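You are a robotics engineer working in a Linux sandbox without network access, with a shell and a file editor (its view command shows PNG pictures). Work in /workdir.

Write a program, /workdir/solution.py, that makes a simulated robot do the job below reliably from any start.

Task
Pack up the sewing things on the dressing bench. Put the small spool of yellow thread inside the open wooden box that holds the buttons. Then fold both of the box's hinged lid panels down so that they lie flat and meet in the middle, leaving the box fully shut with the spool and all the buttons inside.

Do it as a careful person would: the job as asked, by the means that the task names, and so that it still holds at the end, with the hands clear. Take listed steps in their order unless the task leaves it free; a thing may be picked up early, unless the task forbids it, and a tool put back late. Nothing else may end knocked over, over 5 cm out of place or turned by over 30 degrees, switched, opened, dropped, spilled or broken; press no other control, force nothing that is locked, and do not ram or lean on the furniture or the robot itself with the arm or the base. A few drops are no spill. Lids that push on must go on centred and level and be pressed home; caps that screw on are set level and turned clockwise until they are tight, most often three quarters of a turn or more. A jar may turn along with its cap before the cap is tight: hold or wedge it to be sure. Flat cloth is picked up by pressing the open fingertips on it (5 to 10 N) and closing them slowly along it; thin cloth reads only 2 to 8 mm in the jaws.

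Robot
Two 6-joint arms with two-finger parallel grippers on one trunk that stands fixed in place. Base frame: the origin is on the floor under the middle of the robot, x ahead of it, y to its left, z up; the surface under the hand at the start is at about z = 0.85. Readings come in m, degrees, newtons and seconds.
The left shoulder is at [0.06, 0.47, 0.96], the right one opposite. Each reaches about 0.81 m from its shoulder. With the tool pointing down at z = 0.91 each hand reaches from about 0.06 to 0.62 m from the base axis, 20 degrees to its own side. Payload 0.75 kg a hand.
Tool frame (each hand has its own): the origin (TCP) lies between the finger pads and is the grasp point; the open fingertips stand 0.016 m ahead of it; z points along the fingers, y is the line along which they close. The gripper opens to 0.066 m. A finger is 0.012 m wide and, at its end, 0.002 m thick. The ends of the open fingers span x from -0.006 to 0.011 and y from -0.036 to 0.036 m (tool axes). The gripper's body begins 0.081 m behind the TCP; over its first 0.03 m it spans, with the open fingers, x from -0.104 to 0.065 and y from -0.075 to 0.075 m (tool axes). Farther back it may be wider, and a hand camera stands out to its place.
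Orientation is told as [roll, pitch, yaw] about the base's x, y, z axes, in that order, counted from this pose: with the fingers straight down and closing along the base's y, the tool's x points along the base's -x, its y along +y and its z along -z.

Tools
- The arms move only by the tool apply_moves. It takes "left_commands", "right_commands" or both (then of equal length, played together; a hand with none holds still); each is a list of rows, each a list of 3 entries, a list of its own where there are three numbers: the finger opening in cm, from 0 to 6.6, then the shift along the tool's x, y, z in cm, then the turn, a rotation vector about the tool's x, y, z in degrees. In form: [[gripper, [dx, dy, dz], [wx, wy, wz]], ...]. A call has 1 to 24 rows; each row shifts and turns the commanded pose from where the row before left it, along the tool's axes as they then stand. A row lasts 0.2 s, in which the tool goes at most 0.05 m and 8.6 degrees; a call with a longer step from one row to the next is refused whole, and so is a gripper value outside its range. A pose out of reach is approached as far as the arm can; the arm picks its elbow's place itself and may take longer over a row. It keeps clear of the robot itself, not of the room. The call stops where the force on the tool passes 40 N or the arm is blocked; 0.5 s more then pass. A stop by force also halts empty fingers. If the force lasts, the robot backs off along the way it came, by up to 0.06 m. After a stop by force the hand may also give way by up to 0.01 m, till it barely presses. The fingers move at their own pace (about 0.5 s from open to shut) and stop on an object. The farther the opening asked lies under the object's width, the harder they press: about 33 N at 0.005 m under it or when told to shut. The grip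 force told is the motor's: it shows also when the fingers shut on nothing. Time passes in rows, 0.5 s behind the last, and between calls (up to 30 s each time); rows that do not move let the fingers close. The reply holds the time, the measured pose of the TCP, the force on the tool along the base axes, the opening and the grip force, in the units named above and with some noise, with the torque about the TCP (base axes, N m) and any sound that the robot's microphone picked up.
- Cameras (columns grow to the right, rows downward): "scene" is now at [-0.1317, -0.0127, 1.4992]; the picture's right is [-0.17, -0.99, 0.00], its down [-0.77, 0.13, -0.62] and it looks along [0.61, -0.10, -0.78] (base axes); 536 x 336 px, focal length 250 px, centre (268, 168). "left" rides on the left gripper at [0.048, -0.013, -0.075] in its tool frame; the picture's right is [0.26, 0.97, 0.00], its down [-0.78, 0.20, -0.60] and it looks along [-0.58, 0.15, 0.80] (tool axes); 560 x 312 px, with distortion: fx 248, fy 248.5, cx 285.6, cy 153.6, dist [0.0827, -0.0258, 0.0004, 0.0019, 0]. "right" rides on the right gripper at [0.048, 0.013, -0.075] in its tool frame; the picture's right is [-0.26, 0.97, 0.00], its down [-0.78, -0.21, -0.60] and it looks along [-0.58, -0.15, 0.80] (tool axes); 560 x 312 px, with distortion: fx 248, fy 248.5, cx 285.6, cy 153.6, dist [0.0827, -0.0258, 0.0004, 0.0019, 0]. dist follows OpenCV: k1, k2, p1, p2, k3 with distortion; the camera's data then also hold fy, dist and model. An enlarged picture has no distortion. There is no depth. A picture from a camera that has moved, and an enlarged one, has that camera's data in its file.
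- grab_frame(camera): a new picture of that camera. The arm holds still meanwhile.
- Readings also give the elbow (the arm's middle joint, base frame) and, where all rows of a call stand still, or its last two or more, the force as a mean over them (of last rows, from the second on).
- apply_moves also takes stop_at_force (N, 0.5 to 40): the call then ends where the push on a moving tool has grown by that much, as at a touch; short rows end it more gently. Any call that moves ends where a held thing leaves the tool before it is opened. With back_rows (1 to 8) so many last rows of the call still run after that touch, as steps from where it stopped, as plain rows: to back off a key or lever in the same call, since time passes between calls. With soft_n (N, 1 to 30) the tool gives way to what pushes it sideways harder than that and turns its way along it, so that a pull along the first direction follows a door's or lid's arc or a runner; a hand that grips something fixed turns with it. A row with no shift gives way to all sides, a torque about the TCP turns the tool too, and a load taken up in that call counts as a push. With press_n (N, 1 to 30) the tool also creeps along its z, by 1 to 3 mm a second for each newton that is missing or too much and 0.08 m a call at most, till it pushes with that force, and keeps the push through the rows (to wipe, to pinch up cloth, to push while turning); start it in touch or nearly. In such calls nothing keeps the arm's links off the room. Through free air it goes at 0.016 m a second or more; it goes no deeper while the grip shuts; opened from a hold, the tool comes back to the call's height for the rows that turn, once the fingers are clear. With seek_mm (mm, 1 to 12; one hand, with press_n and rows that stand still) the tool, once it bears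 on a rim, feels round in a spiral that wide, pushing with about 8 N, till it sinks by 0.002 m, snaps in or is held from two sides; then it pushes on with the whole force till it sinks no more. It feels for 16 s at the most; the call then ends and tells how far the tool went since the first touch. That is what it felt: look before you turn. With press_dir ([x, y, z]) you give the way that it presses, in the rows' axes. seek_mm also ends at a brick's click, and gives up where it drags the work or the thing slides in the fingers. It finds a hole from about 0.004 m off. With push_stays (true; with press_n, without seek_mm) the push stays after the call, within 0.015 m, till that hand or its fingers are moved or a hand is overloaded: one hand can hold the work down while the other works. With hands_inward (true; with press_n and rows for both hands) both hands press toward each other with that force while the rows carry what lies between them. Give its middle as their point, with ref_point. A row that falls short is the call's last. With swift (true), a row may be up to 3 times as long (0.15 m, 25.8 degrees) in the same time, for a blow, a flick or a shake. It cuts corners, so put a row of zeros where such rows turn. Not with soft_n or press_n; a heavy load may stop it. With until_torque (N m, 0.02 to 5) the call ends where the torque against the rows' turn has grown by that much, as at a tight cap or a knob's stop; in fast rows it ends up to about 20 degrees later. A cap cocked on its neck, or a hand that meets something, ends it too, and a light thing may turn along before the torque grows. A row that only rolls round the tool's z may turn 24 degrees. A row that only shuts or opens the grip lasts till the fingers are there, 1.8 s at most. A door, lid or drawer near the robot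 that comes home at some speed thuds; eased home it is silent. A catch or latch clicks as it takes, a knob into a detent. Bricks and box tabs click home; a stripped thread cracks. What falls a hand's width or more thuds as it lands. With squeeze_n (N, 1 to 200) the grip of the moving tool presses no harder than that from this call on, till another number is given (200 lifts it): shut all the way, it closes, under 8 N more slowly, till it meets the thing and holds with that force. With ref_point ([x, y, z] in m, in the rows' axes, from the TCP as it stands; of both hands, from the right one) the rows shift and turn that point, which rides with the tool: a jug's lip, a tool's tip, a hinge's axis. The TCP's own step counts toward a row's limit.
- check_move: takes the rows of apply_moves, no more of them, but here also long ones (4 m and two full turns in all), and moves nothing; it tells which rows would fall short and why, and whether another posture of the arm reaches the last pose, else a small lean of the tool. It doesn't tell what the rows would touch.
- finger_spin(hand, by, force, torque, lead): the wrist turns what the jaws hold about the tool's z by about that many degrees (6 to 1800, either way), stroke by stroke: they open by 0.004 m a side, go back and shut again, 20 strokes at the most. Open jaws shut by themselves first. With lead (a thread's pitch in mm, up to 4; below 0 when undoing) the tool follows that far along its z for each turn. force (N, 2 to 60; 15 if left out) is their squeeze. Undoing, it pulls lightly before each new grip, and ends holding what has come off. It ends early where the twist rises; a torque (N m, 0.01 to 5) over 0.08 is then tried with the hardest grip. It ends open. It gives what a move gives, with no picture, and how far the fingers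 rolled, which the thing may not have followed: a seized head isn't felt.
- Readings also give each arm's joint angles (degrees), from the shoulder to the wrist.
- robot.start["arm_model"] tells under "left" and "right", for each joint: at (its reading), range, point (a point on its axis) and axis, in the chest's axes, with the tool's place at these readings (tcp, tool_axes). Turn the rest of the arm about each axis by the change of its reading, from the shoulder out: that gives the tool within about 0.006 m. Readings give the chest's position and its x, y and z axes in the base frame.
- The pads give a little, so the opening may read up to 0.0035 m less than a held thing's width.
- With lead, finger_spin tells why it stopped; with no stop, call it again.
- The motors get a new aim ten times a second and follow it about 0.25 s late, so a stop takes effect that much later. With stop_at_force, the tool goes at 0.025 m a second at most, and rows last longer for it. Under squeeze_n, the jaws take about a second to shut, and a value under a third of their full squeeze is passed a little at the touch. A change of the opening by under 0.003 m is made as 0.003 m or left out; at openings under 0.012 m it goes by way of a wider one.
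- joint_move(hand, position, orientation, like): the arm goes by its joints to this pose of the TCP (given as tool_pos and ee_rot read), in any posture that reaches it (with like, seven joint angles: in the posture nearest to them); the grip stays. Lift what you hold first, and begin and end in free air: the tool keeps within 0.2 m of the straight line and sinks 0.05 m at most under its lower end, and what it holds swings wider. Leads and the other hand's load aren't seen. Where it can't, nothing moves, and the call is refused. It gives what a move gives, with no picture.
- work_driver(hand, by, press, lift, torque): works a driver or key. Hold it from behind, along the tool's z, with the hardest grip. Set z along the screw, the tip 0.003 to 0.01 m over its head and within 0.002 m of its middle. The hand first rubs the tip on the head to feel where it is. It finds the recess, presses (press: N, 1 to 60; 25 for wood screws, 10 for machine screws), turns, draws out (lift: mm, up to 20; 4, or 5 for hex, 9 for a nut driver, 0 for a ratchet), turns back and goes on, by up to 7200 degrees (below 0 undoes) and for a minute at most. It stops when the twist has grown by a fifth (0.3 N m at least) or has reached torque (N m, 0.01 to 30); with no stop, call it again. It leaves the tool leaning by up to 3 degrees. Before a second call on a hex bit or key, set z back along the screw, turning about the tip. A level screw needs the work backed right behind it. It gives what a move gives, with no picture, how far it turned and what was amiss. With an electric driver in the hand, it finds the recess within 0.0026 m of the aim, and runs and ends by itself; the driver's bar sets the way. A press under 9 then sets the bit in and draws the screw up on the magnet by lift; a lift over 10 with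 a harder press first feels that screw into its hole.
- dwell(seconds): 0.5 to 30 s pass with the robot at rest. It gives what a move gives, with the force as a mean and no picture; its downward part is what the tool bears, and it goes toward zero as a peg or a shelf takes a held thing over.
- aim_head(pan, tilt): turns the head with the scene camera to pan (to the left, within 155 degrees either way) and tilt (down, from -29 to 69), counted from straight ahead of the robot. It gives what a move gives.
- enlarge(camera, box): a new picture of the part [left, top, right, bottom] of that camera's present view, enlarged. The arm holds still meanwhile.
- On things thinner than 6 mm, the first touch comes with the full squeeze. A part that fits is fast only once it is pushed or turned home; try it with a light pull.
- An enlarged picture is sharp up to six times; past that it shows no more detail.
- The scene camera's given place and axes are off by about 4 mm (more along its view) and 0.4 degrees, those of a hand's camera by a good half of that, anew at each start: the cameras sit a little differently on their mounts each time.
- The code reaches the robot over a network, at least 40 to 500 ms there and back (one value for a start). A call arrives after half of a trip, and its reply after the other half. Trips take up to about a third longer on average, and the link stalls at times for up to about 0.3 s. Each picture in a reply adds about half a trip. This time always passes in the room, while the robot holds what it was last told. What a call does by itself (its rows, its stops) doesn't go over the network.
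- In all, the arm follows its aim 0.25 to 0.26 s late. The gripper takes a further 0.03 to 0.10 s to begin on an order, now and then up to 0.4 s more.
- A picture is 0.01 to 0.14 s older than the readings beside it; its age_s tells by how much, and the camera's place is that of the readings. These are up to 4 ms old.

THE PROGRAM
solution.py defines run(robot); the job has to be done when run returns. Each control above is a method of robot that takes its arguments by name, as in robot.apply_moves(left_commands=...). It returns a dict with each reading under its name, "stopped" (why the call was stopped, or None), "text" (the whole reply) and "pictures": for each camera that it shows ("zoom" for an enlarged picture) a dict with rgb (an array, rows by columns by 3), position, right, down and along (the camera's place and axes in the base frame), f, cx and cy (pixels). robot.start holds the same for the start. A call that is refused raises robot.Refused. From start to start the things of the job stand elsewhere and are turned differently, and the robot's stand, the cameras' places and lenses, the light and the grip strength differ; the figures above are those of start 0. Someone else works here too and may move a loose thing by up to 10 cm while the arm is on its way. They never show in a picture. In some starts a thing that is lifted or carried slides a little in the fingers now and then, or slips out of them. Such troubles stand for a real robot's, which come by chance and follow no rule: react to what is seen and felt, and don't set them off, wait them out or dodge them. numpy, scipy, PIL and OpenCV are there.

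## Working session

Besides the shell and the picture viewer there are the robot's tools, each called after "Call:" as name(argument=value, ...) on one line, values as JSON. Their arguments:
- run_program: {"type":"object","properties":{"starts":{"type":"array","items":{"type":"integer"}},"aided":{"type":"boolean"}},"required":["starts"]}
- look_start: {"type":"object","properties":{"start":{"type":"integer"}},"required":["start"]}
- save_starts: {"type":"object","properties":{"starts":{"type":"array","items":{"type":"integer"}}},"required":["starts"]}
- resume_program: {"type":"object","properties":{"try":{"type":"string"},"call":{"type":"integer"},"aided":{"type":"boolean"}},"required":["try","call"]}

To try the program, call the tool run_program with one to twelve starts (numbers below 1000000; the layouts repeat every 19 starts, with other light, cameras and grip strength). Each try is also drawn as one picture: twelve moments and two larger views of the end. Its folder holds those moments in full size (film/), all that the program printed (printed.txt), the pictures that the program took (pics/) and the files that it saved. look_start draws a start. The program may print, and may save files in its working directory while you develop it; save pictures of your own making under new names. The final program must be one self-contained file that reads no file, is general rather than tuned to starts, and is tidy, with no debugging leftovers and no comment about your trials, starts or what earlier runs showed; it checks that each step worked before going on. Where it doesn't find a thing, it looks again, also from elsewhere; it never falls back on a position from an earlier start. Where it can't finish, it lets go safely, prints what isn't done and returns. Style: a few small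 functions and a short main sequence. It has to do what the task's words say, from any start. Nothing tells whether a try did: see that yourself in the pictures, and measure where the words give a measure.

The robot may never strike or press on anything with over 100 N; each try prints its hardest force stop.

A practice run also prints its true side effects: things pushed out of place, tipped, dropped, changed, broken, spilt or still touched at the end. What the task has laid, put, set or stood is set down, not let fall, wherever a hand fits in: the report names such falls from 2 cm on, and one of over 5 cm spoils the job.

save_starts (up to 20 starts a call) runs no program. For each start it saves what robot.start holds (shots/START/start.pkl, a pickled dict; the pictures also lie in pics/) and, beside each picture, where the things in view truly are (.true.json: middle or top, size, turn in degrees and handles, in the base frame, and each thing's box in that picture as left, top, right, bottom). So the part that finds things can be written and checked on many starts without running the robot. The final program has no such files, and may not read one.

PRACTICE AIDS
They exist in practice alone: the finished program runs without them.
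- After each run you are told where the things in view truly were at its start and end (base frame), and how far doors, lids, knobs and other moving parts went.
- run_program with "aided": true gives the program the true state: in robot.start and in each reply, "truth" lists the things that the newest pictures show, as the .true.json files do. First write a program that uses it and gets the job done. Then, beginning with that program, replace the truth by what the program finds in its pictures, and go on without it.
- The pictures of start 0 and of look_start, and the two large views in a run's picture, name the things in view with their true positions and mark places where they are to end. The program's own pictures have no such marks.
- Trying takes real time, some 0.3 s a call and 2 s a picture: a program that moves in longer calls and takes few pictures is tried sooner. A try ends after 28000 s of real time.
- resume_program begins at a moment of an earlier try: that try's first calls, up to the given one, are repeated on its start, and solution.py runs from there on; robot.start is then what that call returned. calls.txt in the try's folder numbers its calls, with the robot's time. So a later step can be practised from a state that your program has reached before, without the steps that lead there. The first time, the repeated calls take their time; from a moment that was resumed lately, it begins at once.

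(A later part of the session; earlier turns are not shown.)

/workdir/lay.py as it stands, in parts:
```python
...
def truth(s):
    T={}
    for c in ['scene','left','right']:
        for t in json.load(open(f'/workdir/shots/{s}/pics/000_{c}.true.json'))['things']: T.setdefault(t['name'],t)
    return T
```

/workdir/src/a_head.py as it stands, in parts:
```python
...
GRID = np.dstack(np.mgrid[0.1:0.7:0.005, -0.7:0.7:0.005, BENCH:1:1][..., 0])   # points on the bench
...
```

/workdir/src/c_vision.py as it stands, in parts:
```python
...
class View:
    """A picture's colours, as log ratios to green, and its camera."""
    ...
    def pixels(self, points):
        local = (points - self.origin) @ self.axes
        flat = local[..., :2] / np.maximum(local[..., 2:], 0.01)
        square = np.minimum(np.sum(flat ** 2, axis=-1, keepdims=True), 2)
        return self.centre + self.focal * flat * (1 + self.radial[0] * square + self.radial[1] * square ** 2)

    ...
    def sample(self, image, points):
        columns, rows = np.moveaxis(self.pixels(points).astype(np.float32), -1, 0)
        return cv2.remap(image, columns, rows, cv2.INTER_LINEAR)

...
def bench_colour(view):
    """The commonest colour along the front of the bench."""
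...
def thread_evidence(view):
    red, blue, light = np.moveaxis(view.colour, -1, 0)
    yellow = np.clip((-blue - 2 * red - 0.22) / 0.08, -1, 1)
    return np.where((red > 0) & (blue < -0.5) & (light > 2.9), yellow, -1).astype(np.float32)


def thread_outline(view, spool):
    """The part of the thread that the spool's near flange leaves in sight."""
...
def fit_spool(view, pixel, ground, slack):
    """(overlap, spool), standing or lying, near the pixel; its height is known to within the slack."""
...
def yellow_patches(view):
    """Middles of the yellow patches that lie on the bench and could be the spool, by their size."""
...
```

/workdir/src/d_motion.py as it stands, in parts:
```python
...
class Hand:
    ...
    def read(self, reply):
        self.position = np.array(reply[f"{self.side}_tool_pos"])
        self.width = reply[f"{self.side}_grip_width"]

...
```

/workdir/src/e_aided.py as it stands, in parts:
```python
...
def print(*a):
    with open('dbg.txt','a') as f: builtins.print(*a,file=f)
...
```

```bash
cd /workdir/src && cat c_vision.py d_motion.py e_aided.py
```

```text
# ---------------------------------------------------------------- seeing

class View:
    """A picture's colours, as log ratios to green, and its camera."""

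    def __init__(self, picture):
        self.origin = picture["position"]
        self.axes = np.c_[picture["right"], picture["down"], picture["along"]]
        self.focal = np.array([picture["f"], picture.get("fy", picture["f"])])
        self.centre = np.array([picture["cx"], picture["cy"]]) - 0.5
        self.radial = picture.get("dist", (0, 0))[:2]
        logs = np.log(cv2.GaussianBlur(picture["rgb"].astype(np.float32), (0, 0), 0.7) + 4)
        self.colour = np.dstack([logs[..., 0] - logs[..., 1], logs[..., 2] - logs[..., 1], logs[..., 1]])
        self.size = np.array(logs.shape[1::-1])

    def pixels(self, points):
        local = (points - self.origin) @ self.axes
        flat = local[..., :2] / np.maximum(local[..., 2:], 0.01)
        square = np.minimum(np.sum(flat ** 2, axis=-1, keepdims=True), 2)
        return self.centre + self.focal * flat * (1 + self.radial[0] * square + self.radial[1] * square ** 2)

    def point_at(self, pixel, height):
        ray = self.axes @ np.r_[(pixel - self.centre) / self.focal, 1]
        return self.origin + ray * (height - self.origin[2]) / min(ray[2], -0.01)

    def sample(self, image, points):
        columns, rows = np.moveaxis(self.pixels(points).astype(np.float32), -1, 0)
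        return cv2.remap(image, columns, rows, cv2.INTER_LINEAR)

    def outline(self, solids, hiders=()):
        """The pixels that show the convex solids, less those that show the hiders."""
        mask = np.zeros(self.size[::-1], np.uint8)
        for value, group in ((1, solids), (0, hiders)):
            for points in group:
                corners = np.clip(self.pixels(points), -2000, 2000) * 16
                cv2.fillConvexPoly(mask, cv2.convexHull(corners.astype(np.int32)), value, shift=4)
        return mask


def grab(robot, camera):
    return View(robot.grab_frame(camera=camera)["pictures"][camera])


def close_up(robot, camera, view, point, radius):
    half = view.focal[0] * radius / np.linalg.norm(point - view.origin) * view.size / view.size[1]
    half = np.clip(half, view.size / 12, view.size / 2)
    middle = np.clip(view.pixels(point), half, view.size - half)
    frame = [int(edge) for edge in (*(middle - half), *(middle + half))]
    return View(robot.enlarge(camera=camera, box=frame)["pictures"]["zoom"])


def match(evidence, mask):
    """Overlap, 0 to 1, of a drawn shape with the evidence (+1 for it, -1 against it, 0 unknown)."""
    support = np.maximum(evidence, 0)
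    against = cv2.mean(support - evidence, mask)[0] * cv2.countNonZero(mask)
    return cv2.mean(support, mask)[0] * cv2.countNonZero(mask) / (support.sum() + against + 1)


def climb(score, start, steps, rounds):
    """(score, values) at the nearest peak, by ever finer steps along each value."""
    values, best = np.array(start, float), score(np.array(start, float))
    for scale in 0.5 ** np.arange(rounds):
        moves = [sign * scale * np.array(step) for step in steps for sign in (1, -1)]
        for _ in range(12):
            before = best
            for move in moves:
                trial = score(values + move)
                if trial > best:
                    values, best = values + move, trial
            if best == before:
                break
    return best, values


def bench_colour(view):
    """The commonest colour along the front of the bench."""
    colours = view.sample(view.colour, GRID[(GRID[:, 0, 0] > 0.28) & (GRID[:, 0, 0] < 0.46)]).reshape(-1, 3)
    colours = colours[colours[:, 2] > np.percentile(colours[:, 2], 90) - 0.6]
    middle = np.median(colours, axis=0)
    for radius in (0.15, 0.1, 0.07):
        middle = np.median(colours[np.linalg.norm((colours - middle)[:, :2], axis=1) < radius], axis=0)
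    return middle


def wood_evidence(view, bench):
    red, blue, light = np.moveaxis(view.colour - bench, -1, 0)
    warmth = 0.7 * red - 0.7 * blue
    wood = np.clip((warmth - 0.16) / 0.06, -1, 1)
    wood[np.abs(red + 0.6 * blue) > 0.25] = -1
    return np.where((light < -1.6) | (warmth < -0.12), 0, wood).astype(np.float32)


def box_outline(view, box):
    corners = np.array(list(product((-1, 1), repeat=3)))
    solids = [centre + corners * half @ axes.T for centre, axes, half in box_blocks(box)]
    return view.outline([np.vstack(solids[:4]), *solids[4:]])


def fit_box(view, evidence, guesses, rounds):
    """(overlap, box) for the place and heading that fit best."""
    def score(values):
        return match(evidence, box_outline(view, Box(*values, guesses[0].lids)))
    steps = np.diag([0.016, 0.016, 6])
    rough = [climb(score, guess[:3], steps, 1) for guess in guesses]
    overlap, values = climb(score, max(rough, key=lambda fit: fit[0])[1], steps / 2, rounds)
    return overlap, Box(*values, guesses[0].lids)


def largest_wood(view, evidence):
    wood = cv2.morphologyEx((evidence > 0).astype(np.uint8), cv2.MORPH_OPEN, np.ones((3, 3)))
    wood &= view.outline([np.array(list(product((0.1, 0.62), (-0.55, 0.55), (BENCH, RIM + 0.1))))])
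    _, labels, stats, middles = cv2.connectedComponentsWithStats(wood)
    largest = 1 + np.argmax(stats[1:, cv2.CC_STAT_AREA])
    return middles[largest]


def thread_evidence(view):
    red, blue, light = np.moveaxis(view.colour, -1, 0)
    yellow = np.clip((-blue - 2 * red - 0.22) / 0.08, -1, 1)
    return np.where((red > 0) & (blue < -0.5) & (light > 2.9), yellow, -1).astype(np.float32)


def thread_outline(view, spool):
    """The part of the thread that the spool's near flange leaves in sight."""
    axis = spool.axis * np.sign((view.origin - spool.centre) @ spool.axis)
    across = np.linalg.svd(axis[None])[2][1:]
    turns = np.radians(np.arange(0, 360, 20))
    ring = np.c_[np.cos(turns), np.sin(turns)] @ across

    def drum(radius, *ends):
        return np.vstack([spool.centre + radius * ring + end * axis for end in ends])
    return view.outline([drum(THREAD_RADIUS, -THREAD_LENGTH / 2, THREAD_LENGTH / 2)],
                        [drum(SPOOL_RADIUS, THREAD_LENGTH / 2, SPOOL_LENGTH / 2)])


def fit_spool(view, pixel, ground, slack):
    """(overlap, spool), standing or lying, near the pixel; its height is known to within the slack."""
    evidence = thread_evidence(view)
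    start = view.point_at(pixel, ground + SPOOL_RADIUS)
    around = view.outline([start + 0.04 * np.array(list(product((-1, 1), repeat=3)))])
    evidence[around == 0] = -1
    ray = (start - view.origin) / np.linalg.norm(start - view.origin)
    steps = np.zeros((4, 4))
    steps[:3, :3], steps[3, 3] = np.linalg.svd(ray[None])[2] * [[0.008], [0.004], [0.004]], 16

    def fit(lying, values, rounds):
        rest = ground + (SPOOL_RADIUS if lying else SPOOL_LENGTH / 2)

        def spool(values):
            return Spool(values[:3], level(values[3]) if lying else UP)

        def score(values):
            doubt = 0.03 * ((values[2] - rest) / slack) ** 2
            return match(evidence, thread_outline(view, spool(values))) - doubt
        overlap, values = climb(score, values, steps[:3 + lying], rounds)
        return overlap, spool(values), lying, values
    starts = [(False, np.r_[view.point_at(pixel, ground + 0.012) + 0.01 * UP, 0])]
    starts += [(True, np.r_[start, heading]) for heading in (0, 45, 90, 135)]
    rough = sorted((fit(*start, 2) for start in starts), key=lambda fit: -fit[0])
    fine = [fit(*next(one[2:] for one in rough if one[2] == lying), 4) for lying in (False, True)]
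    FITS.append([f[0] for f in fine])
    return max(fine, key=lambda fit: fit[0])[:2]


def yellow_patches(view):
    """Middles of the yellow patches that lie on the bench and could be the spool, by their size."""
    yellow = cv2.morphologyEx((thread_evidence(view) > 0).astype(np.uint8), cv2.MORPH_CLOSE, np.ones((3, 3)))
    _, _, stats, middles = cv2.connectedComponentsWithStats(yellow)
    patches = []
    for area, middle in zip(stats[1:, cv2.CC_STAT_AREA], middles[1:]):
        point = view.point_at(middle, BENCH + SPOOL_RADIUS)
        area = area * ((point - view.origin) @ view.axes[:, 2] / view.focal[0]) ** 2
        if 0.12 < point[0] < 0.7 and abs(point[1]) < 0.8 and 6e-5 < area < 2.5e-3:
            patches.append((area, middle))
    return [middle for _, middle in sorted(patches, key=lambda patch: -patch[0])]

FITS=[]

# ---------------------------------------------------------------- moving

class Hand:
    """One arm. It keeps count of the commanded pose, which the soft joints trail."""

    def __init__(self, robot, side):
        self.robot, self.side, self.opening = robot, side, OPEN
        self.home = np.array([0.28, SHOULDER[side][1], 1.15, 0, 0])
        self.read(robot.start)
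        self.aim_at_reading(robot.start)

    def read(self, reply):
        self.position = np.array(reply[f"{self.side}_tool_pos"])
        self.width = reply[f"{self.side}_grip_width"]

    def aim_at_reading(self, reply):
        angles = reply[f"{self.side}_ee_rot"]
        self.frame = Rotation.from_euler("xyz", angles, degrees=True).as_matrix() @ DOWN_FRAME
        ahead = bearing(self.side, self.position)
        self.aim = np.r_[self.position, ahead + (angles[2] - ahead + 180) % 360 - 180, -angles[1]]

    def play(self, rows):
        reply = self.robot.apply_moves(**{f"{self.side}_commands": rows})
        self.read(reply)
        DBG(self, reply)
        if reply["stopped"] or "out of reach" in reply["text"]:
            self.aim_at_reading(reply)
            raise Trouble(f"the {self.side} hand stopped short: {reply['stopped'] or 'out of reach'}")

    def move(self, way, stride=0.03):
        poses = in_steps([self.aim, *way], stride)[1:]
        for first in range(0, len(poses), 24):
            rows = []
            for pose in poses[first:first + 24]:
                frame = tool_frames(pose)[0]
                shift = 100 * (pose - self.aim)[:3] @ self.frame
                turn = Rotation.from_matrix(self.frame.T @ frame).as_rotvec(degrees=True)
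                rows.append([100 * self.opening, shift.tolist(), turn.tolist()])
                self.aim, self.frame = pose, frame
            self.play(rows)

    def shift(self, by, stride=0.01):
        self.move([self.aim + np.r_[by, 0, 0]], stride)

    def settle(self, pose, stride=0.012):
        """Go to a nearby pose, and make up for what the arm trails."""
        self.move([pose + np.r_[np.clip(self.aim[:3] - self.position, -0.01, 0.01), 0, 0]], stride)
        for _ in range(3):
            miss = pose[:3] - self.position
            if np.linalg.norm(miss) < 0.002 or np.linalg.norm(self.aim[:3] + miss - pose[:3]) > 0.02:
                break
            self.shift(miss)

    def travel(self, goal, box, holding=False):
        way = plan_route(self.side, self.aim, goal, box, self.opening + 0.03 * holding, holding)
        self.move(way, 0.02 if holding else 0.03)

    def grip(self, opening):
        self.opening = opening
        self.play([[100 * opening, [0, 0, 0], [0, 0, 0]]] * 3)

    def touch_down(self, lowest):
        """Sink in small steps until the hand no longer follows."""
        heights = [self.position[2]]
        while len(heights) < 3 or heights[-3] - heights[-1] > 0.0012:
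            if heights[-1] < lowest:
                raise Trouble(f"the {self.side} hand found nothing to rest on")
            self.shift(-0.003 * UP)
            heights.append(self.position[2])

    def holds_spool(self):
        return self.opening == 0 and 0.018 < self.width < SPOOL_LENGTH + 0.006

    def look(self):
        return self.robot.grab_frame(camera=self.side)["pictures"][self.side]


import json,builtins
def print(*a):
    with open('dbg.txt','a') as f: builtins.print(*a,file=f)
LAST={}
def DBG(h,r):
    LAST['r']=r
    ex=[l for l in r['text'].splitlines() if not l.startswith(('left_','right_','clock','chest','head','left joints','right joints'))]
    print(' ',r['clock'],h.side[0],h.aim.round(3),'lag',((h.position-h.aim[:3])*1e3).round(0),'w',h.width,'F',r[h.side+'_contact_force'],ex or '')
KNOWN={}
LOG=[]
def absorb(r,cam):
    for t in r['truth']: KNOWN[t['name']]=t
    p=r['pictures'][cam];LOG.append((cam,p,{t['name']:t for t in r['truth']}))
    import pickle;pickle.dump(LOG,open('log.pkl','wb'))
def t_box():
    b=KNOWN['button box'];return Box(*b['centre'][:2],b['yaw'],(KNOWN['button box right lid']['now'],KNOWN['button box left lid']['now']))
def t_spool():
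    t=KNOWN['thread spool'];print('SPOOL',t)
    return Spool(np.array(t['centre']),UP if t['tilt']<45 else level(t['yaw']))
def survey(robot):
    absorb(robot.grab_frame(camera='scene'),'scene')
    r=robot.grab_frame(camera='scene') if False else None
    c=LOG[-1][1];b=t_box()
    for p,h in ((np.array([b.x,b.y,0.94]),0.26),(t_spool().centre,0.13)):
        d=p-c['position'];z=d@c['along'];u,v=c['cx']+c['f']*d@c['right']/z,c['cy']+c['f']*d@c['down']/z;w=h*c['f']/z
        absorb(robot.enlarge(camera='scene',box=[int(max(u-w,0)),int(max(v-w*.7,0)),int(min(u+w,536)),int(min(v+w*.7,336))]),'zoom')
    b=t_box()
    bare=[np.array([x,y]) for x in (0.29,0.33,0.37) for y in np.arange(-0.4,0.3,0.05) if distance_to(box_blocks(b),np.array([x,y,0.9]))>0.09]
    return b,t_spool(),bare

def take_spool(hand,pose,spool,box):
    hand.grip(AJAR)
    hand.travel(backed_off(pose,HOVER),box)
    for d in (0.04,0,None):
        absorb(hand.robot.grab_frame(camera=hand.side),hand.side)
        seen=t_spool()
        if np.linalg.norm(seen.centre-spool.centre)>0.02: raise Trouble('moved')
        if d is not None: hand.settle(backed_off(pose,d))
    hand.grip(0)
    hand.move([backed_off(pose,HOVER)],0.012)
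    if not hand.holds_spool(): raise Trouble('missed')

def leave_spool(hand,pose,box):
    hand.travel(backed_off(pose,HOVER),box,True)
    if not hand.holds_spool(): raise Trouble('lost')
    absorb(hand.robot.grab_frame(camera='scene'),'scene')
    hand.settle(backed_off(pose,0.04))
    hand.move([hand.aim+pose-backed_off(pose,0.04)+[0,0,0.012,0,0]],0.008)
    hand.touch_down(pose[2]-0.015)
    print('set down at',hand.position-pose[:3])
    hand.shift(0.003*UP)
    hand.grip(AJAR)
    hand.move([backed_off(pose,HOVER)],0.012)
    absorb(hand.robot.grab_frame(camera=hand.side),hand.side);t_spool()

def fold(hand,way,box,lid):
    hand.grip(0)
    hand.travel(way[0],box)
    absorb(hand.robot.grab_frame(camera='scene'),'scene')
    hand.move(way[1:],0.012)
    flat=RIM+BOARD+FINGERTIP*np.cos(np.radians(way[-1][4]))
    hand.touch_down(flat-0.015)
    print('lid down at',hand.position[2]-flat)
    hand.move([backed_off(way[-1],0.06)],0.02)

def run(robot):
    np.set_printoptions(suppress=True,linewidth=200)
    hands={s:Hand(robot,s) for s in SHOULDER}
    for h in hands.values(): h.move([h.home])
    robot.aim_head(pan=0,tilt=52)
    for _ in range(6):
        box,spool,bare=survey(robot)
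        if inside(box,spool.centre): break
        side,take,leave,final=plan_transfer(spool,box,bare);print('plan',side,take,leave,final)
        hand=hands[side]
        try:
            take_spool(hand,take,spool,box);leave_spool(hand,leave,box)
        except Trouble as t:
            print('TROUBLE',t); hand.grip(AJAR)
            if hand.aim[2]<0.93: hand.move([backed_off(hand.aim,0.07)])
        hand.travel(hand.home,box)
    todo=[0,1]
    while todo:
        def after(l): return box._replace(lids=tuple(0 if k==l else box.lids[k] for k in (0,1)))
        opts=[(plan_lid(s,box,l),s,l) for s in SHOULDER for l in todo]
        (c,way),s,l=min(opts,key=lambda o:o[0][0]+(min(plan_lid(k,after(o[2]),1-o[2])[0] for k in SHOULDER) if len(todo)>1 else 0))
        print('lid',s,l,c)
        fold(hands[s],way,box,l);box=after(l);todo.remove(l)
        hands[s].travel(hands[s].home,box)
        survey(robot);print(t_box())
```

```bash
cd /workdir && cat tvis.py tcol.py lay.py tplan.py; ls runs; ls pics; python3 -c "
import lay
t=lay.truth(3)
for k,v in t.items(): print(k,v)
" | cut -c1-260
```

```text
import sys,time,pickle
exec(''.join(open(f'src/{f}.py').read() for f in('a_head','b_geom','c_vision')))
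from lay import truth
np.set_printoptions(precision=1,suppress=True,linewidth=200)
ims=[];E=[]
for s in range(57):
    pic=pickle.load(open(f'shots/{s}/start.pkl','rb'))['pictures']['scene'];T=truth(s);t0=time.time()
    v=View(pic);bc=bench_colour(v);ev=wood_evidence(v,bc)
    p=v.point_at(largest_wood(v,ev),RIM)
    ev*=v.outline([p+np.array(list(product((-.22,.22),(-.22,.22),(-.07,.13))))])
    o,box=fit_box(v,ev,[Box(p[0],p[1],h,(100,100)) for h in range(0,180,20)],4)
    b=T['button box'];e=[(box.x-b['centre'][0])*1e3,(box.y-b['centre'][1])*1e3,(box.heading-b['yaw']+90)%180-90];E.append(e+[o])
    pa=[v.point_at(m,.865) for m in yellow_patches(v)]
    d=[np.linalg.norm(q-T['thread spool']['centre']) for q in pa] if 'thread spool' in T else None
    if o<0.8 or max(abs(e[0]),abs(e[1]))>12 or abs(e[2])>2.5 or not d or d[0]>0.03 or len(d)>2: print(s,round(o,2),np.array(e),None if d is None else np.array(d)*1e3,round(time.time()-t0,1))
    im=np.dstack([(ev*120+128).astype(np.uint8)]*3);c,_=cv2.findContours(box_outline(v,box),cv2.RETR_LIST,cv2.CHAIN_APPROX_NONE);cv2.drawContours(im,c,-1,(0,0,255));im[thread_evidence(v)>0]=(0,200,0)
    m=np.clip(v.pixels(p).astype(int),[110,80],[536-130,336-80]);ims.append(im[m[1]-80:m[1]+80,m[0]-110:m[0]+130])
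E=np.array(E);print(E.mean(0),E.std(0),np.abs(E).max(0),E[:,3].min())
cv2.imwrite('pics/v.png',np.vstack([np.hstack(ims[i:i+6]) for i in range(0,30,6)]))
exec(open('src/a_head.py').read()+open('src/b_geom.py').read())
import pickle
from lay import truth
np.set_printoptions(precision=2,suppress=True,linewidth=200)
def proj(c,P):
    d=(P-c['position'])@np.c_[c['right'],c['down'],c['along']];return d[...,:2]/d[...,2:]*c['f']+[c['cx'],c['cy']]
def samp(c,P):
    q=np.floor(proj(c,P)).astype(int);k=(q[:,0]>=0)&(q[:,0]<536)&(q[:,1]>=0)&(q[:,1]<336);return c['rgb'][q[k,1],q[k,0]].astype(float)
ch=lambda p:np.stack([np.log((p[...,0]+4)/(p[...,1]+4)),np.log((p[...,2]+4)/(p[...,1]+4))],-1)
pl=np.full((600,900,3),255,np.uint8)
def dot(c,col):
    for x in np.atleast_2d(c): cv2.circle(pl,(int(300+x[0]*600),int(100-x[1]*300)),1,col,-1)
for s in range(57):
    c=pickle.load(open(f'shots/{s}/start.pkl','rb'))['pictures']['scene'];T=truth(s)
    b=T['button box'];box=Box(*b['centre'][:2],b['yaw'],(100,100))
    g=np.array([[x,y,BENCH] for x in np.arange(0.3,0.46,0.02) for y in np.arange(-0.6,0.6,0.02)])
    t=samp(c,g);tm=np.median(t,0)
    w=[]
    for l in (0,1):
        h,F=lid_frame(box,l,100);w.append(samp(c,np.array([h+F@[a,v,0] for a in(0.02,0.05,0.08) for v in(-0.05,-0.02,0.03,0.05)])))
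    w.append(samp(c,np.array([[box.x,box.y,0.9]+a*level(box.heading)+0.07*v*level(box.heading+90) for a in np.arange(-.1,.11,.02) for v in(-1,1)])))
    w=np.vstack(w);w=w[w.max(1)>45]
    sp=np.array(T['thread spool']['centre']) if 'thread spool' in T else None
    dot(ch(t)-ch(tm),(150,150,150));dot(ch(w)-ch(tm),(0,0,255))
    if sp is not None:
        d=c['position']-sp;d[2]=0;d/=np.linalg.norm(d);y=samp(c,np.array([sp+0.013*d+[0,0,z] for z in(-0.008,-0.004,0)]));dot(ch(y)-ch(tm),(0,160,0))
        f=samp(c,np.array([sp+0.008*d+[0,0,0.022]]));dot(ch(f)-ch(tm),(255,0,0))
    if s%4==0: print(s,tm,ch(tm),'wood',np.median(ch(w)-ch(tm),0),'thread',np.median(ch(y)-ch(tm),0),np.median(y,0))
for a in np.arange(-.4,1,.2): cv2.line(pl,(int(300+a*600),0),(int(300+a*600),600),(220,220,220));cv2.putText(pl,f'{a:.1f}',(int(300+a*600),590),0,.4,(0,0,0))
for a in np.arange(-1.6,.3,.2): cv2.line(pl,(0,int(100-a*300)),(900,int(100-a*300)),(220,220,220));cv2.putText(pl,f'{a:.1f}',(0,int(100-a*300)),0,.4,(0,0,0))
cv2.imwrite('pics/col.png',pl)
import json,pickle,numpy as np
def truth(s):
    T={}
    for c in ['scene','left','right']:
        for t in json.load(open(f'/workdir/shots/{s}/pics/000_{c}.true.json'))['things']: T.setdefault(t['name'],t)
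    return T
import time
exec(open('src/a_head.py').read()+open('src/b_geom.py').read())
from lay import truth
np.set_printoptions(precision=3,suppress=True,linewidth=200)
for s in range(19):
    T=truth(s);b=T['button box'];box=Box(*b['centre'][:2],b['yaw'],(100,100));t0=time.time()
    sp=Spool(np.array(T['thread spool']['centre']),UP)
    bare=[np.array([x,y]) for x in (0.29,0.33,0.37) for y in np.arange(-0.4,0.3,0.05) if distance_to(box_blocks(box),np.array([x,y,0.9]))>0.09]
    h,a,b,f=plan_transfer(sp,box,bare);t1=time.time()
    w=plan_route(h,backed_off(a,HOVER),backed_off(b,HOVER),box,0.03,True)
    print(s,h,a,b,f,'via',w[1],risks(h,in_steps([backed_off(a,HOVER)]+w,0.01),box_blocks(box),0.03,True).max().round(1),round(t1-t0,1),round(time.time()-t1,1))
002_start1
003_start0
004_start0
005_start0
006_start3
006_start6
007_start3
007_start6
col.png
grip.png
h.png
hand.png
m0.png
m12.png
m16.png
m4.png
m8.png
v.png
thread spool {'name': 'thread spool', 'centre': [0.409, -0.287, 0.872], 'size': [0.03, 0.029, 0.044], 'yaw': 140.0, 'tilt': 0, 'foot_top_z': [0.85, 0.894], 'box': [343, 199, 355, 216]}
button box {'name': 'button box', 'centre': [0.411, 0.175, 0.885], 'size': [0.26, 0.16, 0.07], 'yaw': 162.0, 'tilt': 0, 'foot_top_z': [0.85, 0.92], 'box': [154, 169, 241, 257]}
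button box left lid {'name': 'button box left lid', 'centre': [0.549, 0.13, 0.984], 'handles': [[0.567, 0.124, 1.026]], 'moves': 'turns', 'axis': [0.31, 0.95, 0.0], 'pivot': [0.535, 0.135, 0.92], 'now': 100.0, 'shut_open': [0.0, 100.0], 'box': [193, 134, 241, 
button box right lid {'name': 'button box right lid', 'centre': [0.274, 0.22, 0.984], 'handles': [[0.255, 0.226, 1.026]], 'moves': 'turns', 'axis': [-0.31, -0.95, 0.0], 'pivot': [0.287, 0.215, 0.92], 'now': 100.0, 'shut_open': [0.0, 100.0], 'box': [130, 205, 2
coat button {'name': 'coat button', 'centre': [0.316, 0.174, 0.858], 'size': [0.026, 0.025, 0.004], 'yaw': -18.0, 'tilt': 0, 'foot_top_z': [0.856, 0.859]}
```

View /workdir/start0/pics/000_scene.png

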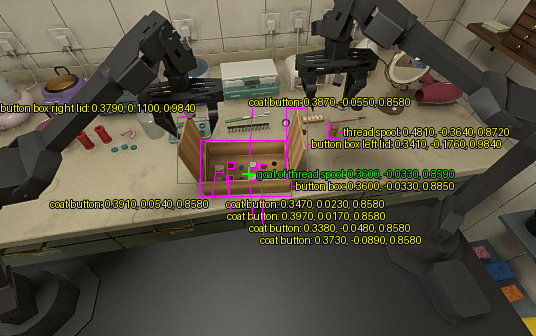

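```bash
cd /workdir && python3 -c "
import pickle,cv2,numpy as np
for s in (3,6):
    L=pickle.load(open(f'runs/007_start{s}/log.pkl','rb'))
    print(s,[(i,c,p['rgb'].shape[:2]) for i,(c,p,t) in enumerate(L)])
a=pickle.load(open('runs/007_start3/log.pkl','rb'));b=pickle.load(open('runs/007_start6/log.pkl','rb'))
im=np.vstack([np.hstack([cv2.resize(L[i][1]['rgb'],(536,336)) for i in (0,1,2)]) for L in (a,b)])
cv2.imwrite('pics/a.png',im[...,::-1])
"
```

```text
3 [(0, 'scene', (336, 536)), (1, 'zoom', (336, 536)), (2, 'zoom', (336, 536)), (3, 'right', (312, 560)), (4, 'right', (312, 560)), (5, 'scene', (336, 536)), (6, 'zoom', (336, 536)), (7, 'zoom', (336, 536)), (8, 'right', (312, 560)), (9, 'right', (312, 560)), (10, 'right', (312, 560)), (11, 'scene', (336, 536)), (12, 'right', (312, 560)), (13, 'scene', (336, 536)), (14, 'zoom', (336, 536)), (15, 'zoom', (336, 536)), (16, 'left', (312, 560)), (17, 'left', (312, 560)), (18, 'left', (312, 560)), (19, 'scene', (336, 536)), (20, 'zoom', (336, 536)), (21, 'zoom', (336, 536)), (22, 'left', (312, 560)), (23, 'left', (312, 560)), (24, 'left', (312, 560)), (25, 'scene', (336, 536)), (26, 'zoom', (336, 536)), (27, 'zoom', (336, 536)), (28, 'left', (312, 560)), (29, 'left', (312, 560)), (30, 'left', (312, 560)), (31, 'scene', (336, 536)), (32, 'zoom', (336, 536)), (33, 'zoom', (336, 536)), (34, 'left', (312, 560)), (35, 'left', (312, 560)), (36, 'left', (312, 560)), (37, 'scene', (336, 536)), (38, 'scene', (336, 536)), (39, 'zoom', (336, 536)), (40, 'zoom', (336, 536)), (41, 'scene', (336, 536)), (42, 'scene', (336, 536)), (43, 'zoom', (336, 536)), (44, 'zoom', (336, 536))]
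6 [(0, 'scene', (336, 536)), (1, 'zoom', (336, 536)), (2, 'zoom', (336, 536)), (3, 'right', (312, 560)), (4, 'right', (312, 560)), (5, 'right', (312, 560)), (6, 'scene', (336, 536)), (7, 'right', (312, 560)), (8, 'scene', (336, 536)), (9, 'zoom', (336, 536)), (10, 'zoom', (336, 536)), (11, 'right', (312, 560)), (12, 'right', (312, 560)), (13, 'right', (312, 560)), (14, 'scene', (336, 536)), (15, 'right', (312, 560)), (16, 'scene', (336, 536)), (17, 'zoom', (336, 536)), (18, 'zoom', (336, 536)), (19, 'scene', (336, 536)), (20, 'scene', (336, 536)), (21, 'zoom', (336, 536)), (22, 'zoom', (336, 536)), (23, 'scene', (336, 536)), (24, 'scene', (336, 536)), (25, 'zoom', (336, 536)), (26, 'zoom', (336, 536))]
```

View /workdir/pics/a.png

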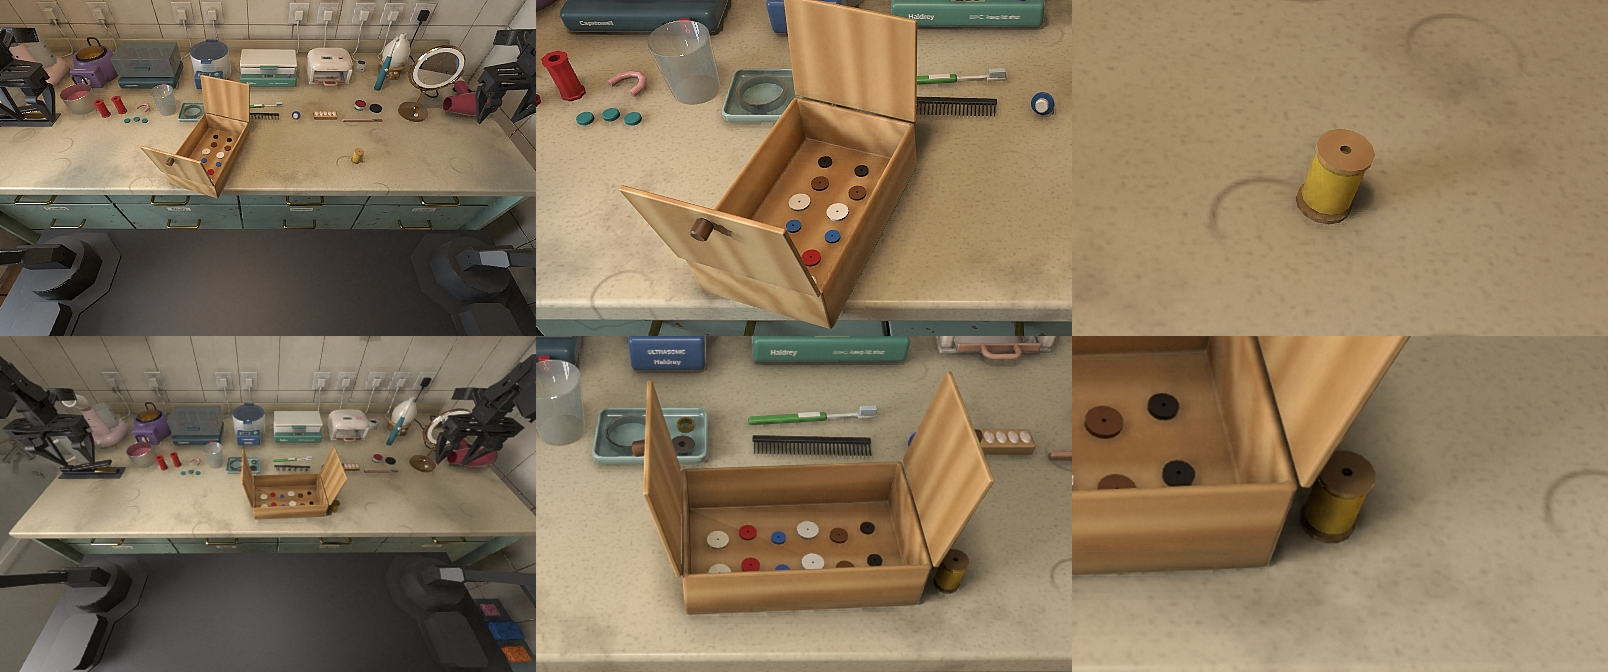

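```bash
cd /workdir && cat > tbare.py <<'EOF'
import sys,time,pickle
exec(''.join(open(f'src/{f}.py').read() for f in('a_head','b_geom','c_vision')))
from lay import truth
def bench_room(view):
    colours = view.sample(view.colour - bench_colour(view), GRID)
    light = colours[..., 2]
    plain = cv2.morphologyEx(light, cv2.MORPH_GRADIENT, np.ones((3, 3))) < 0.2
    bare = plain & (np.linalg.norm(colours[..., :2], axis=-1) < 0.11) & (np.abs(light) < 0.6)
    bare = cv2.morphologyEx(bare.astype(np.uint8), cv2.MORPH_CLOSE, np.ones((2, 2)))
    return 0.005 * cv2.distanceTransform(np.pad(bare, 1), cv2.DIST_L2, 5)[1:-1, 1:-1]
ims=[]
pics=[pickle.load(open(f'runs/007_start{s}/log.pkl','rb'))[0][1] for s in (3,6)]+[pickle.load(open(f'shots/{s}/start.pkl','rb'))['pictures']['scene'] for s in range(18)]
for pic in pics:
    v=View(pic);r=bench_room(v)
    im=v.sample(pic['rgb'],GRID)[...,::-1].copy()
    im2=im.copy();im2[r==0]//=3;im2[r>0.055]=(0,200,0)
    ims.append(np.vstack([im[::-1,::-1],im2[::-1,::-1]]))
cv2.imwrite('pics/a.png',np.vstack([np.hstack(ims[i:i+5]) for i in range(0,20,5)]))
EOF
python3 tbare.py
```

```text
(no output)
```

View /workdir/pics/a.png

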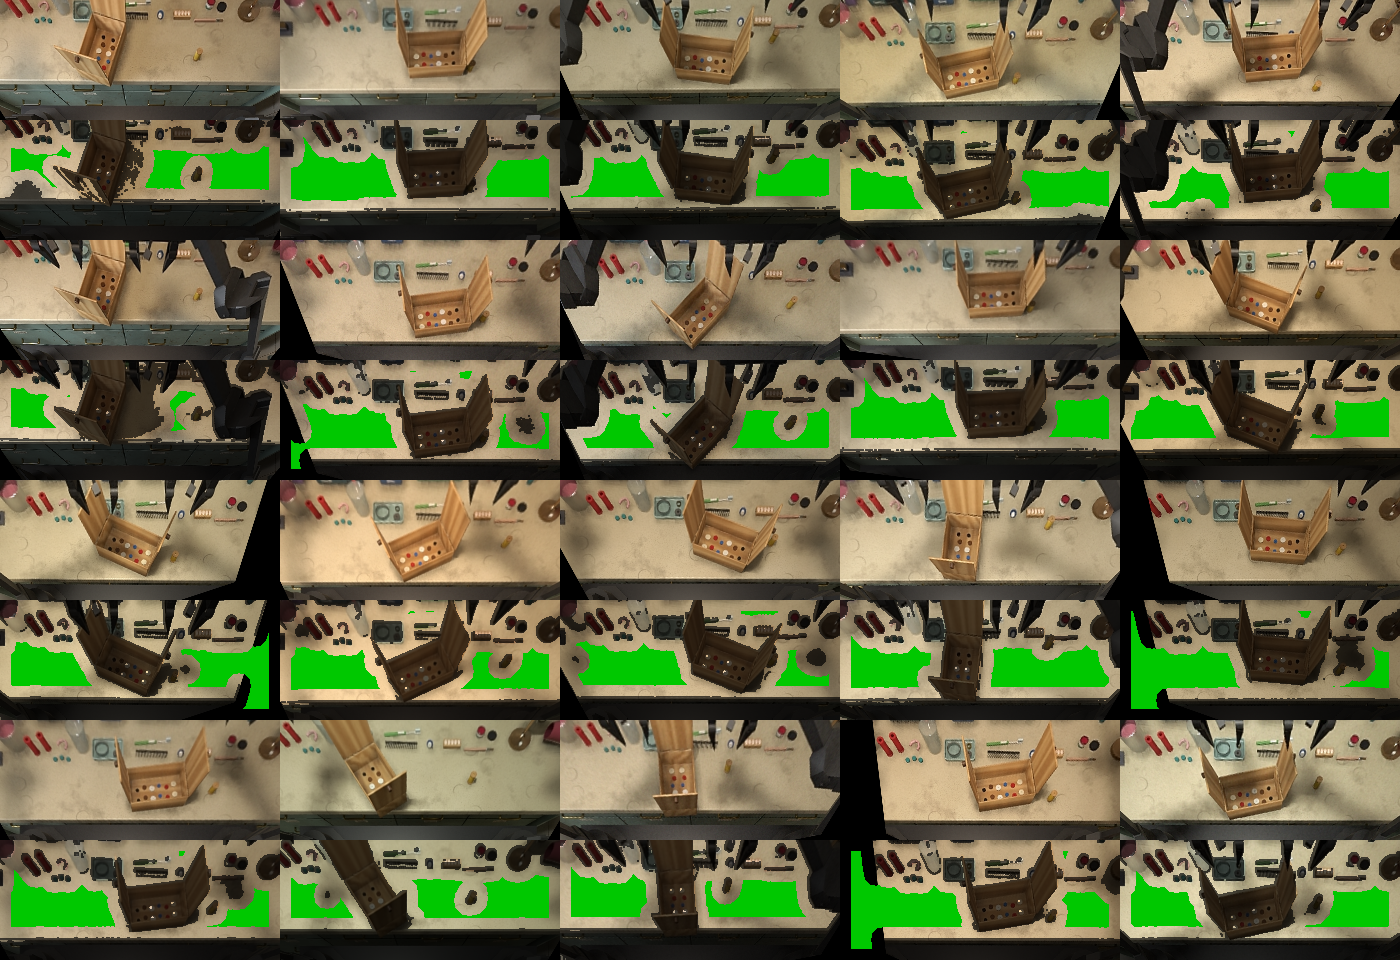

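```bash
cd /workdir && cat > tsp.py <<'EOF'
import sys,time,pickle
exec(''.join(open(f'src/{f}.py').read() for f in('a_head','b_geom','c_vision')))
np.set_printoptions(precision=1,suppress=True,linewidth=200)
ims=[]
for s in (3,6):
  for i,(c,p,T) in enumerate(pickle.load(open(f'runs/007_start{s}/log.pkl','rb'))):
    if 'thread spool' not in T or c=='scene' or (s==3 and i>12): continue
    t=T['thread spool'];v=View(p);P=np.array(t['centre']);t0=time.time()
    ms=yellow_patches(v)
    if not ms: print(s,i,c,'none');continue
    m=min(ms,key=lambda m:np.linalg.norm(m-v.pixels(P)))
    o,sp=fit_spool(v,m,P[2]-0.022,0.008)
    print(s,i,c,len(ms),np.round(FITS[-1],2),(sp.centre-P)*1e3,round(time.time()-t0,2))
    im=p['rgb'][...,::-1].copy();e=im.copy();e[thread_evidence(v)>0]=(0,200,0)
    cs,_=cv2.findContours(thread_outline(v,sp),cv2.RETR_LIST,cv2.CHAIN_APPROX_NONE);cv2.drawContours(e,cs,-1,(0,0,255))
    m=np.clip(m.astype(int),60,v.size-60);ims.append(cv2.resize(np.vstack([x[m[1]-60:m[1]+60,m[0]-60:m[0]+60] for x in (im,e)]),None,fx=1.5,fy=1.5))
while len(ims)%8: ims.append(ims[0]*0)
cv2.imwrite('pics/a.png',np.vstack([np.hstack(ims[i:i+8]) for i in range(0,len(ims),8)]))
EOF
python3 tsp.py
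```

```text
3 1 zoom 3 [0.3 0.4] [-176.8  227.6   -5.9] 0.13
3 2 zoom 1 [1.  0.7] [-3.6  5.1  1. ] 0.08
3 3 right 1 [0.  0.3] [-33.4  -0.4  -8.9] 0.09
3 4 right 1 [0.9 0.8] [-1.4 -0.8  7.8] 0.1
3 6 zoom 3 [0.3 0.4] [-134.8  140.6   -5.9] 0.12
3 7 zoom 1 [0.9 0.7] [-3.4  4.4  1.6] 0.08
3 8 right 2 [0.  0.3] [-34.2 -10.9  -8. ] 0.09
3 9 right 1 [0.6 0.3] [-5.3 -7.4  9.2] 0.1
3 10 right 1 [0.8 0.6] [ -3.7 -10.2  10.7] 0.09
3 12 right none
6 1 zoom 2 [0.9 0.8] [6.3 2.7 1.1] 0.1
6 2 zoom 1 [0.9 0.8] [6.1 2.5 0.9] 0.11
6 3 right 1 [1.  0.8] [-6.6 -7.7  4. ] 0.09
6 4 right 1 [1.  0.7] [-6.  -1.9  2.1] 0.1
6 5 right 1 [1.  0.7] [-5.3  2.2  1.3] 0.09
6 7 right 1 [0.9 0.7] [9.  2.4 9.1] 0.1
6 9 zoom 2 [1.  0.8] [7.1 2.4 0.3] 0.1
6 10 zoom 1 [0.9 0.8] [5.7 3.9 3.5] 0.09
6 11 right 1 [0.  0.2] [ 2.3 -4.4 -8.8] 0.08
6 12 right 1 [0.9 0.3] [ 1.7 -1.2  6.4] 0.09
6 13 right 1 [0.9 0.5] [1.3 0.4 4.9] 0.08
6 15 right 2 [0.8 0.2] [ 4.9 -1.9  2.5] 0.11
6 17 zoom 2 [0.9 0.7] [ 7.9  4.  -0.1] 0.12
6 18 zoom 1 [1.  0.7] [6.6 3.8 0.1] 0.1
6 21 zoom 2 [0.8 0.7] [ 9.7  4.  -2.4] 0.09
6 22 zoom 1 [0.9 0.7] [ 7.2  3.9 -0.4] 0.11
6 25 zoom 1 [0.3 0.3] [197.1 135.7  -7.1] 0.11
6 26 zoom none
```

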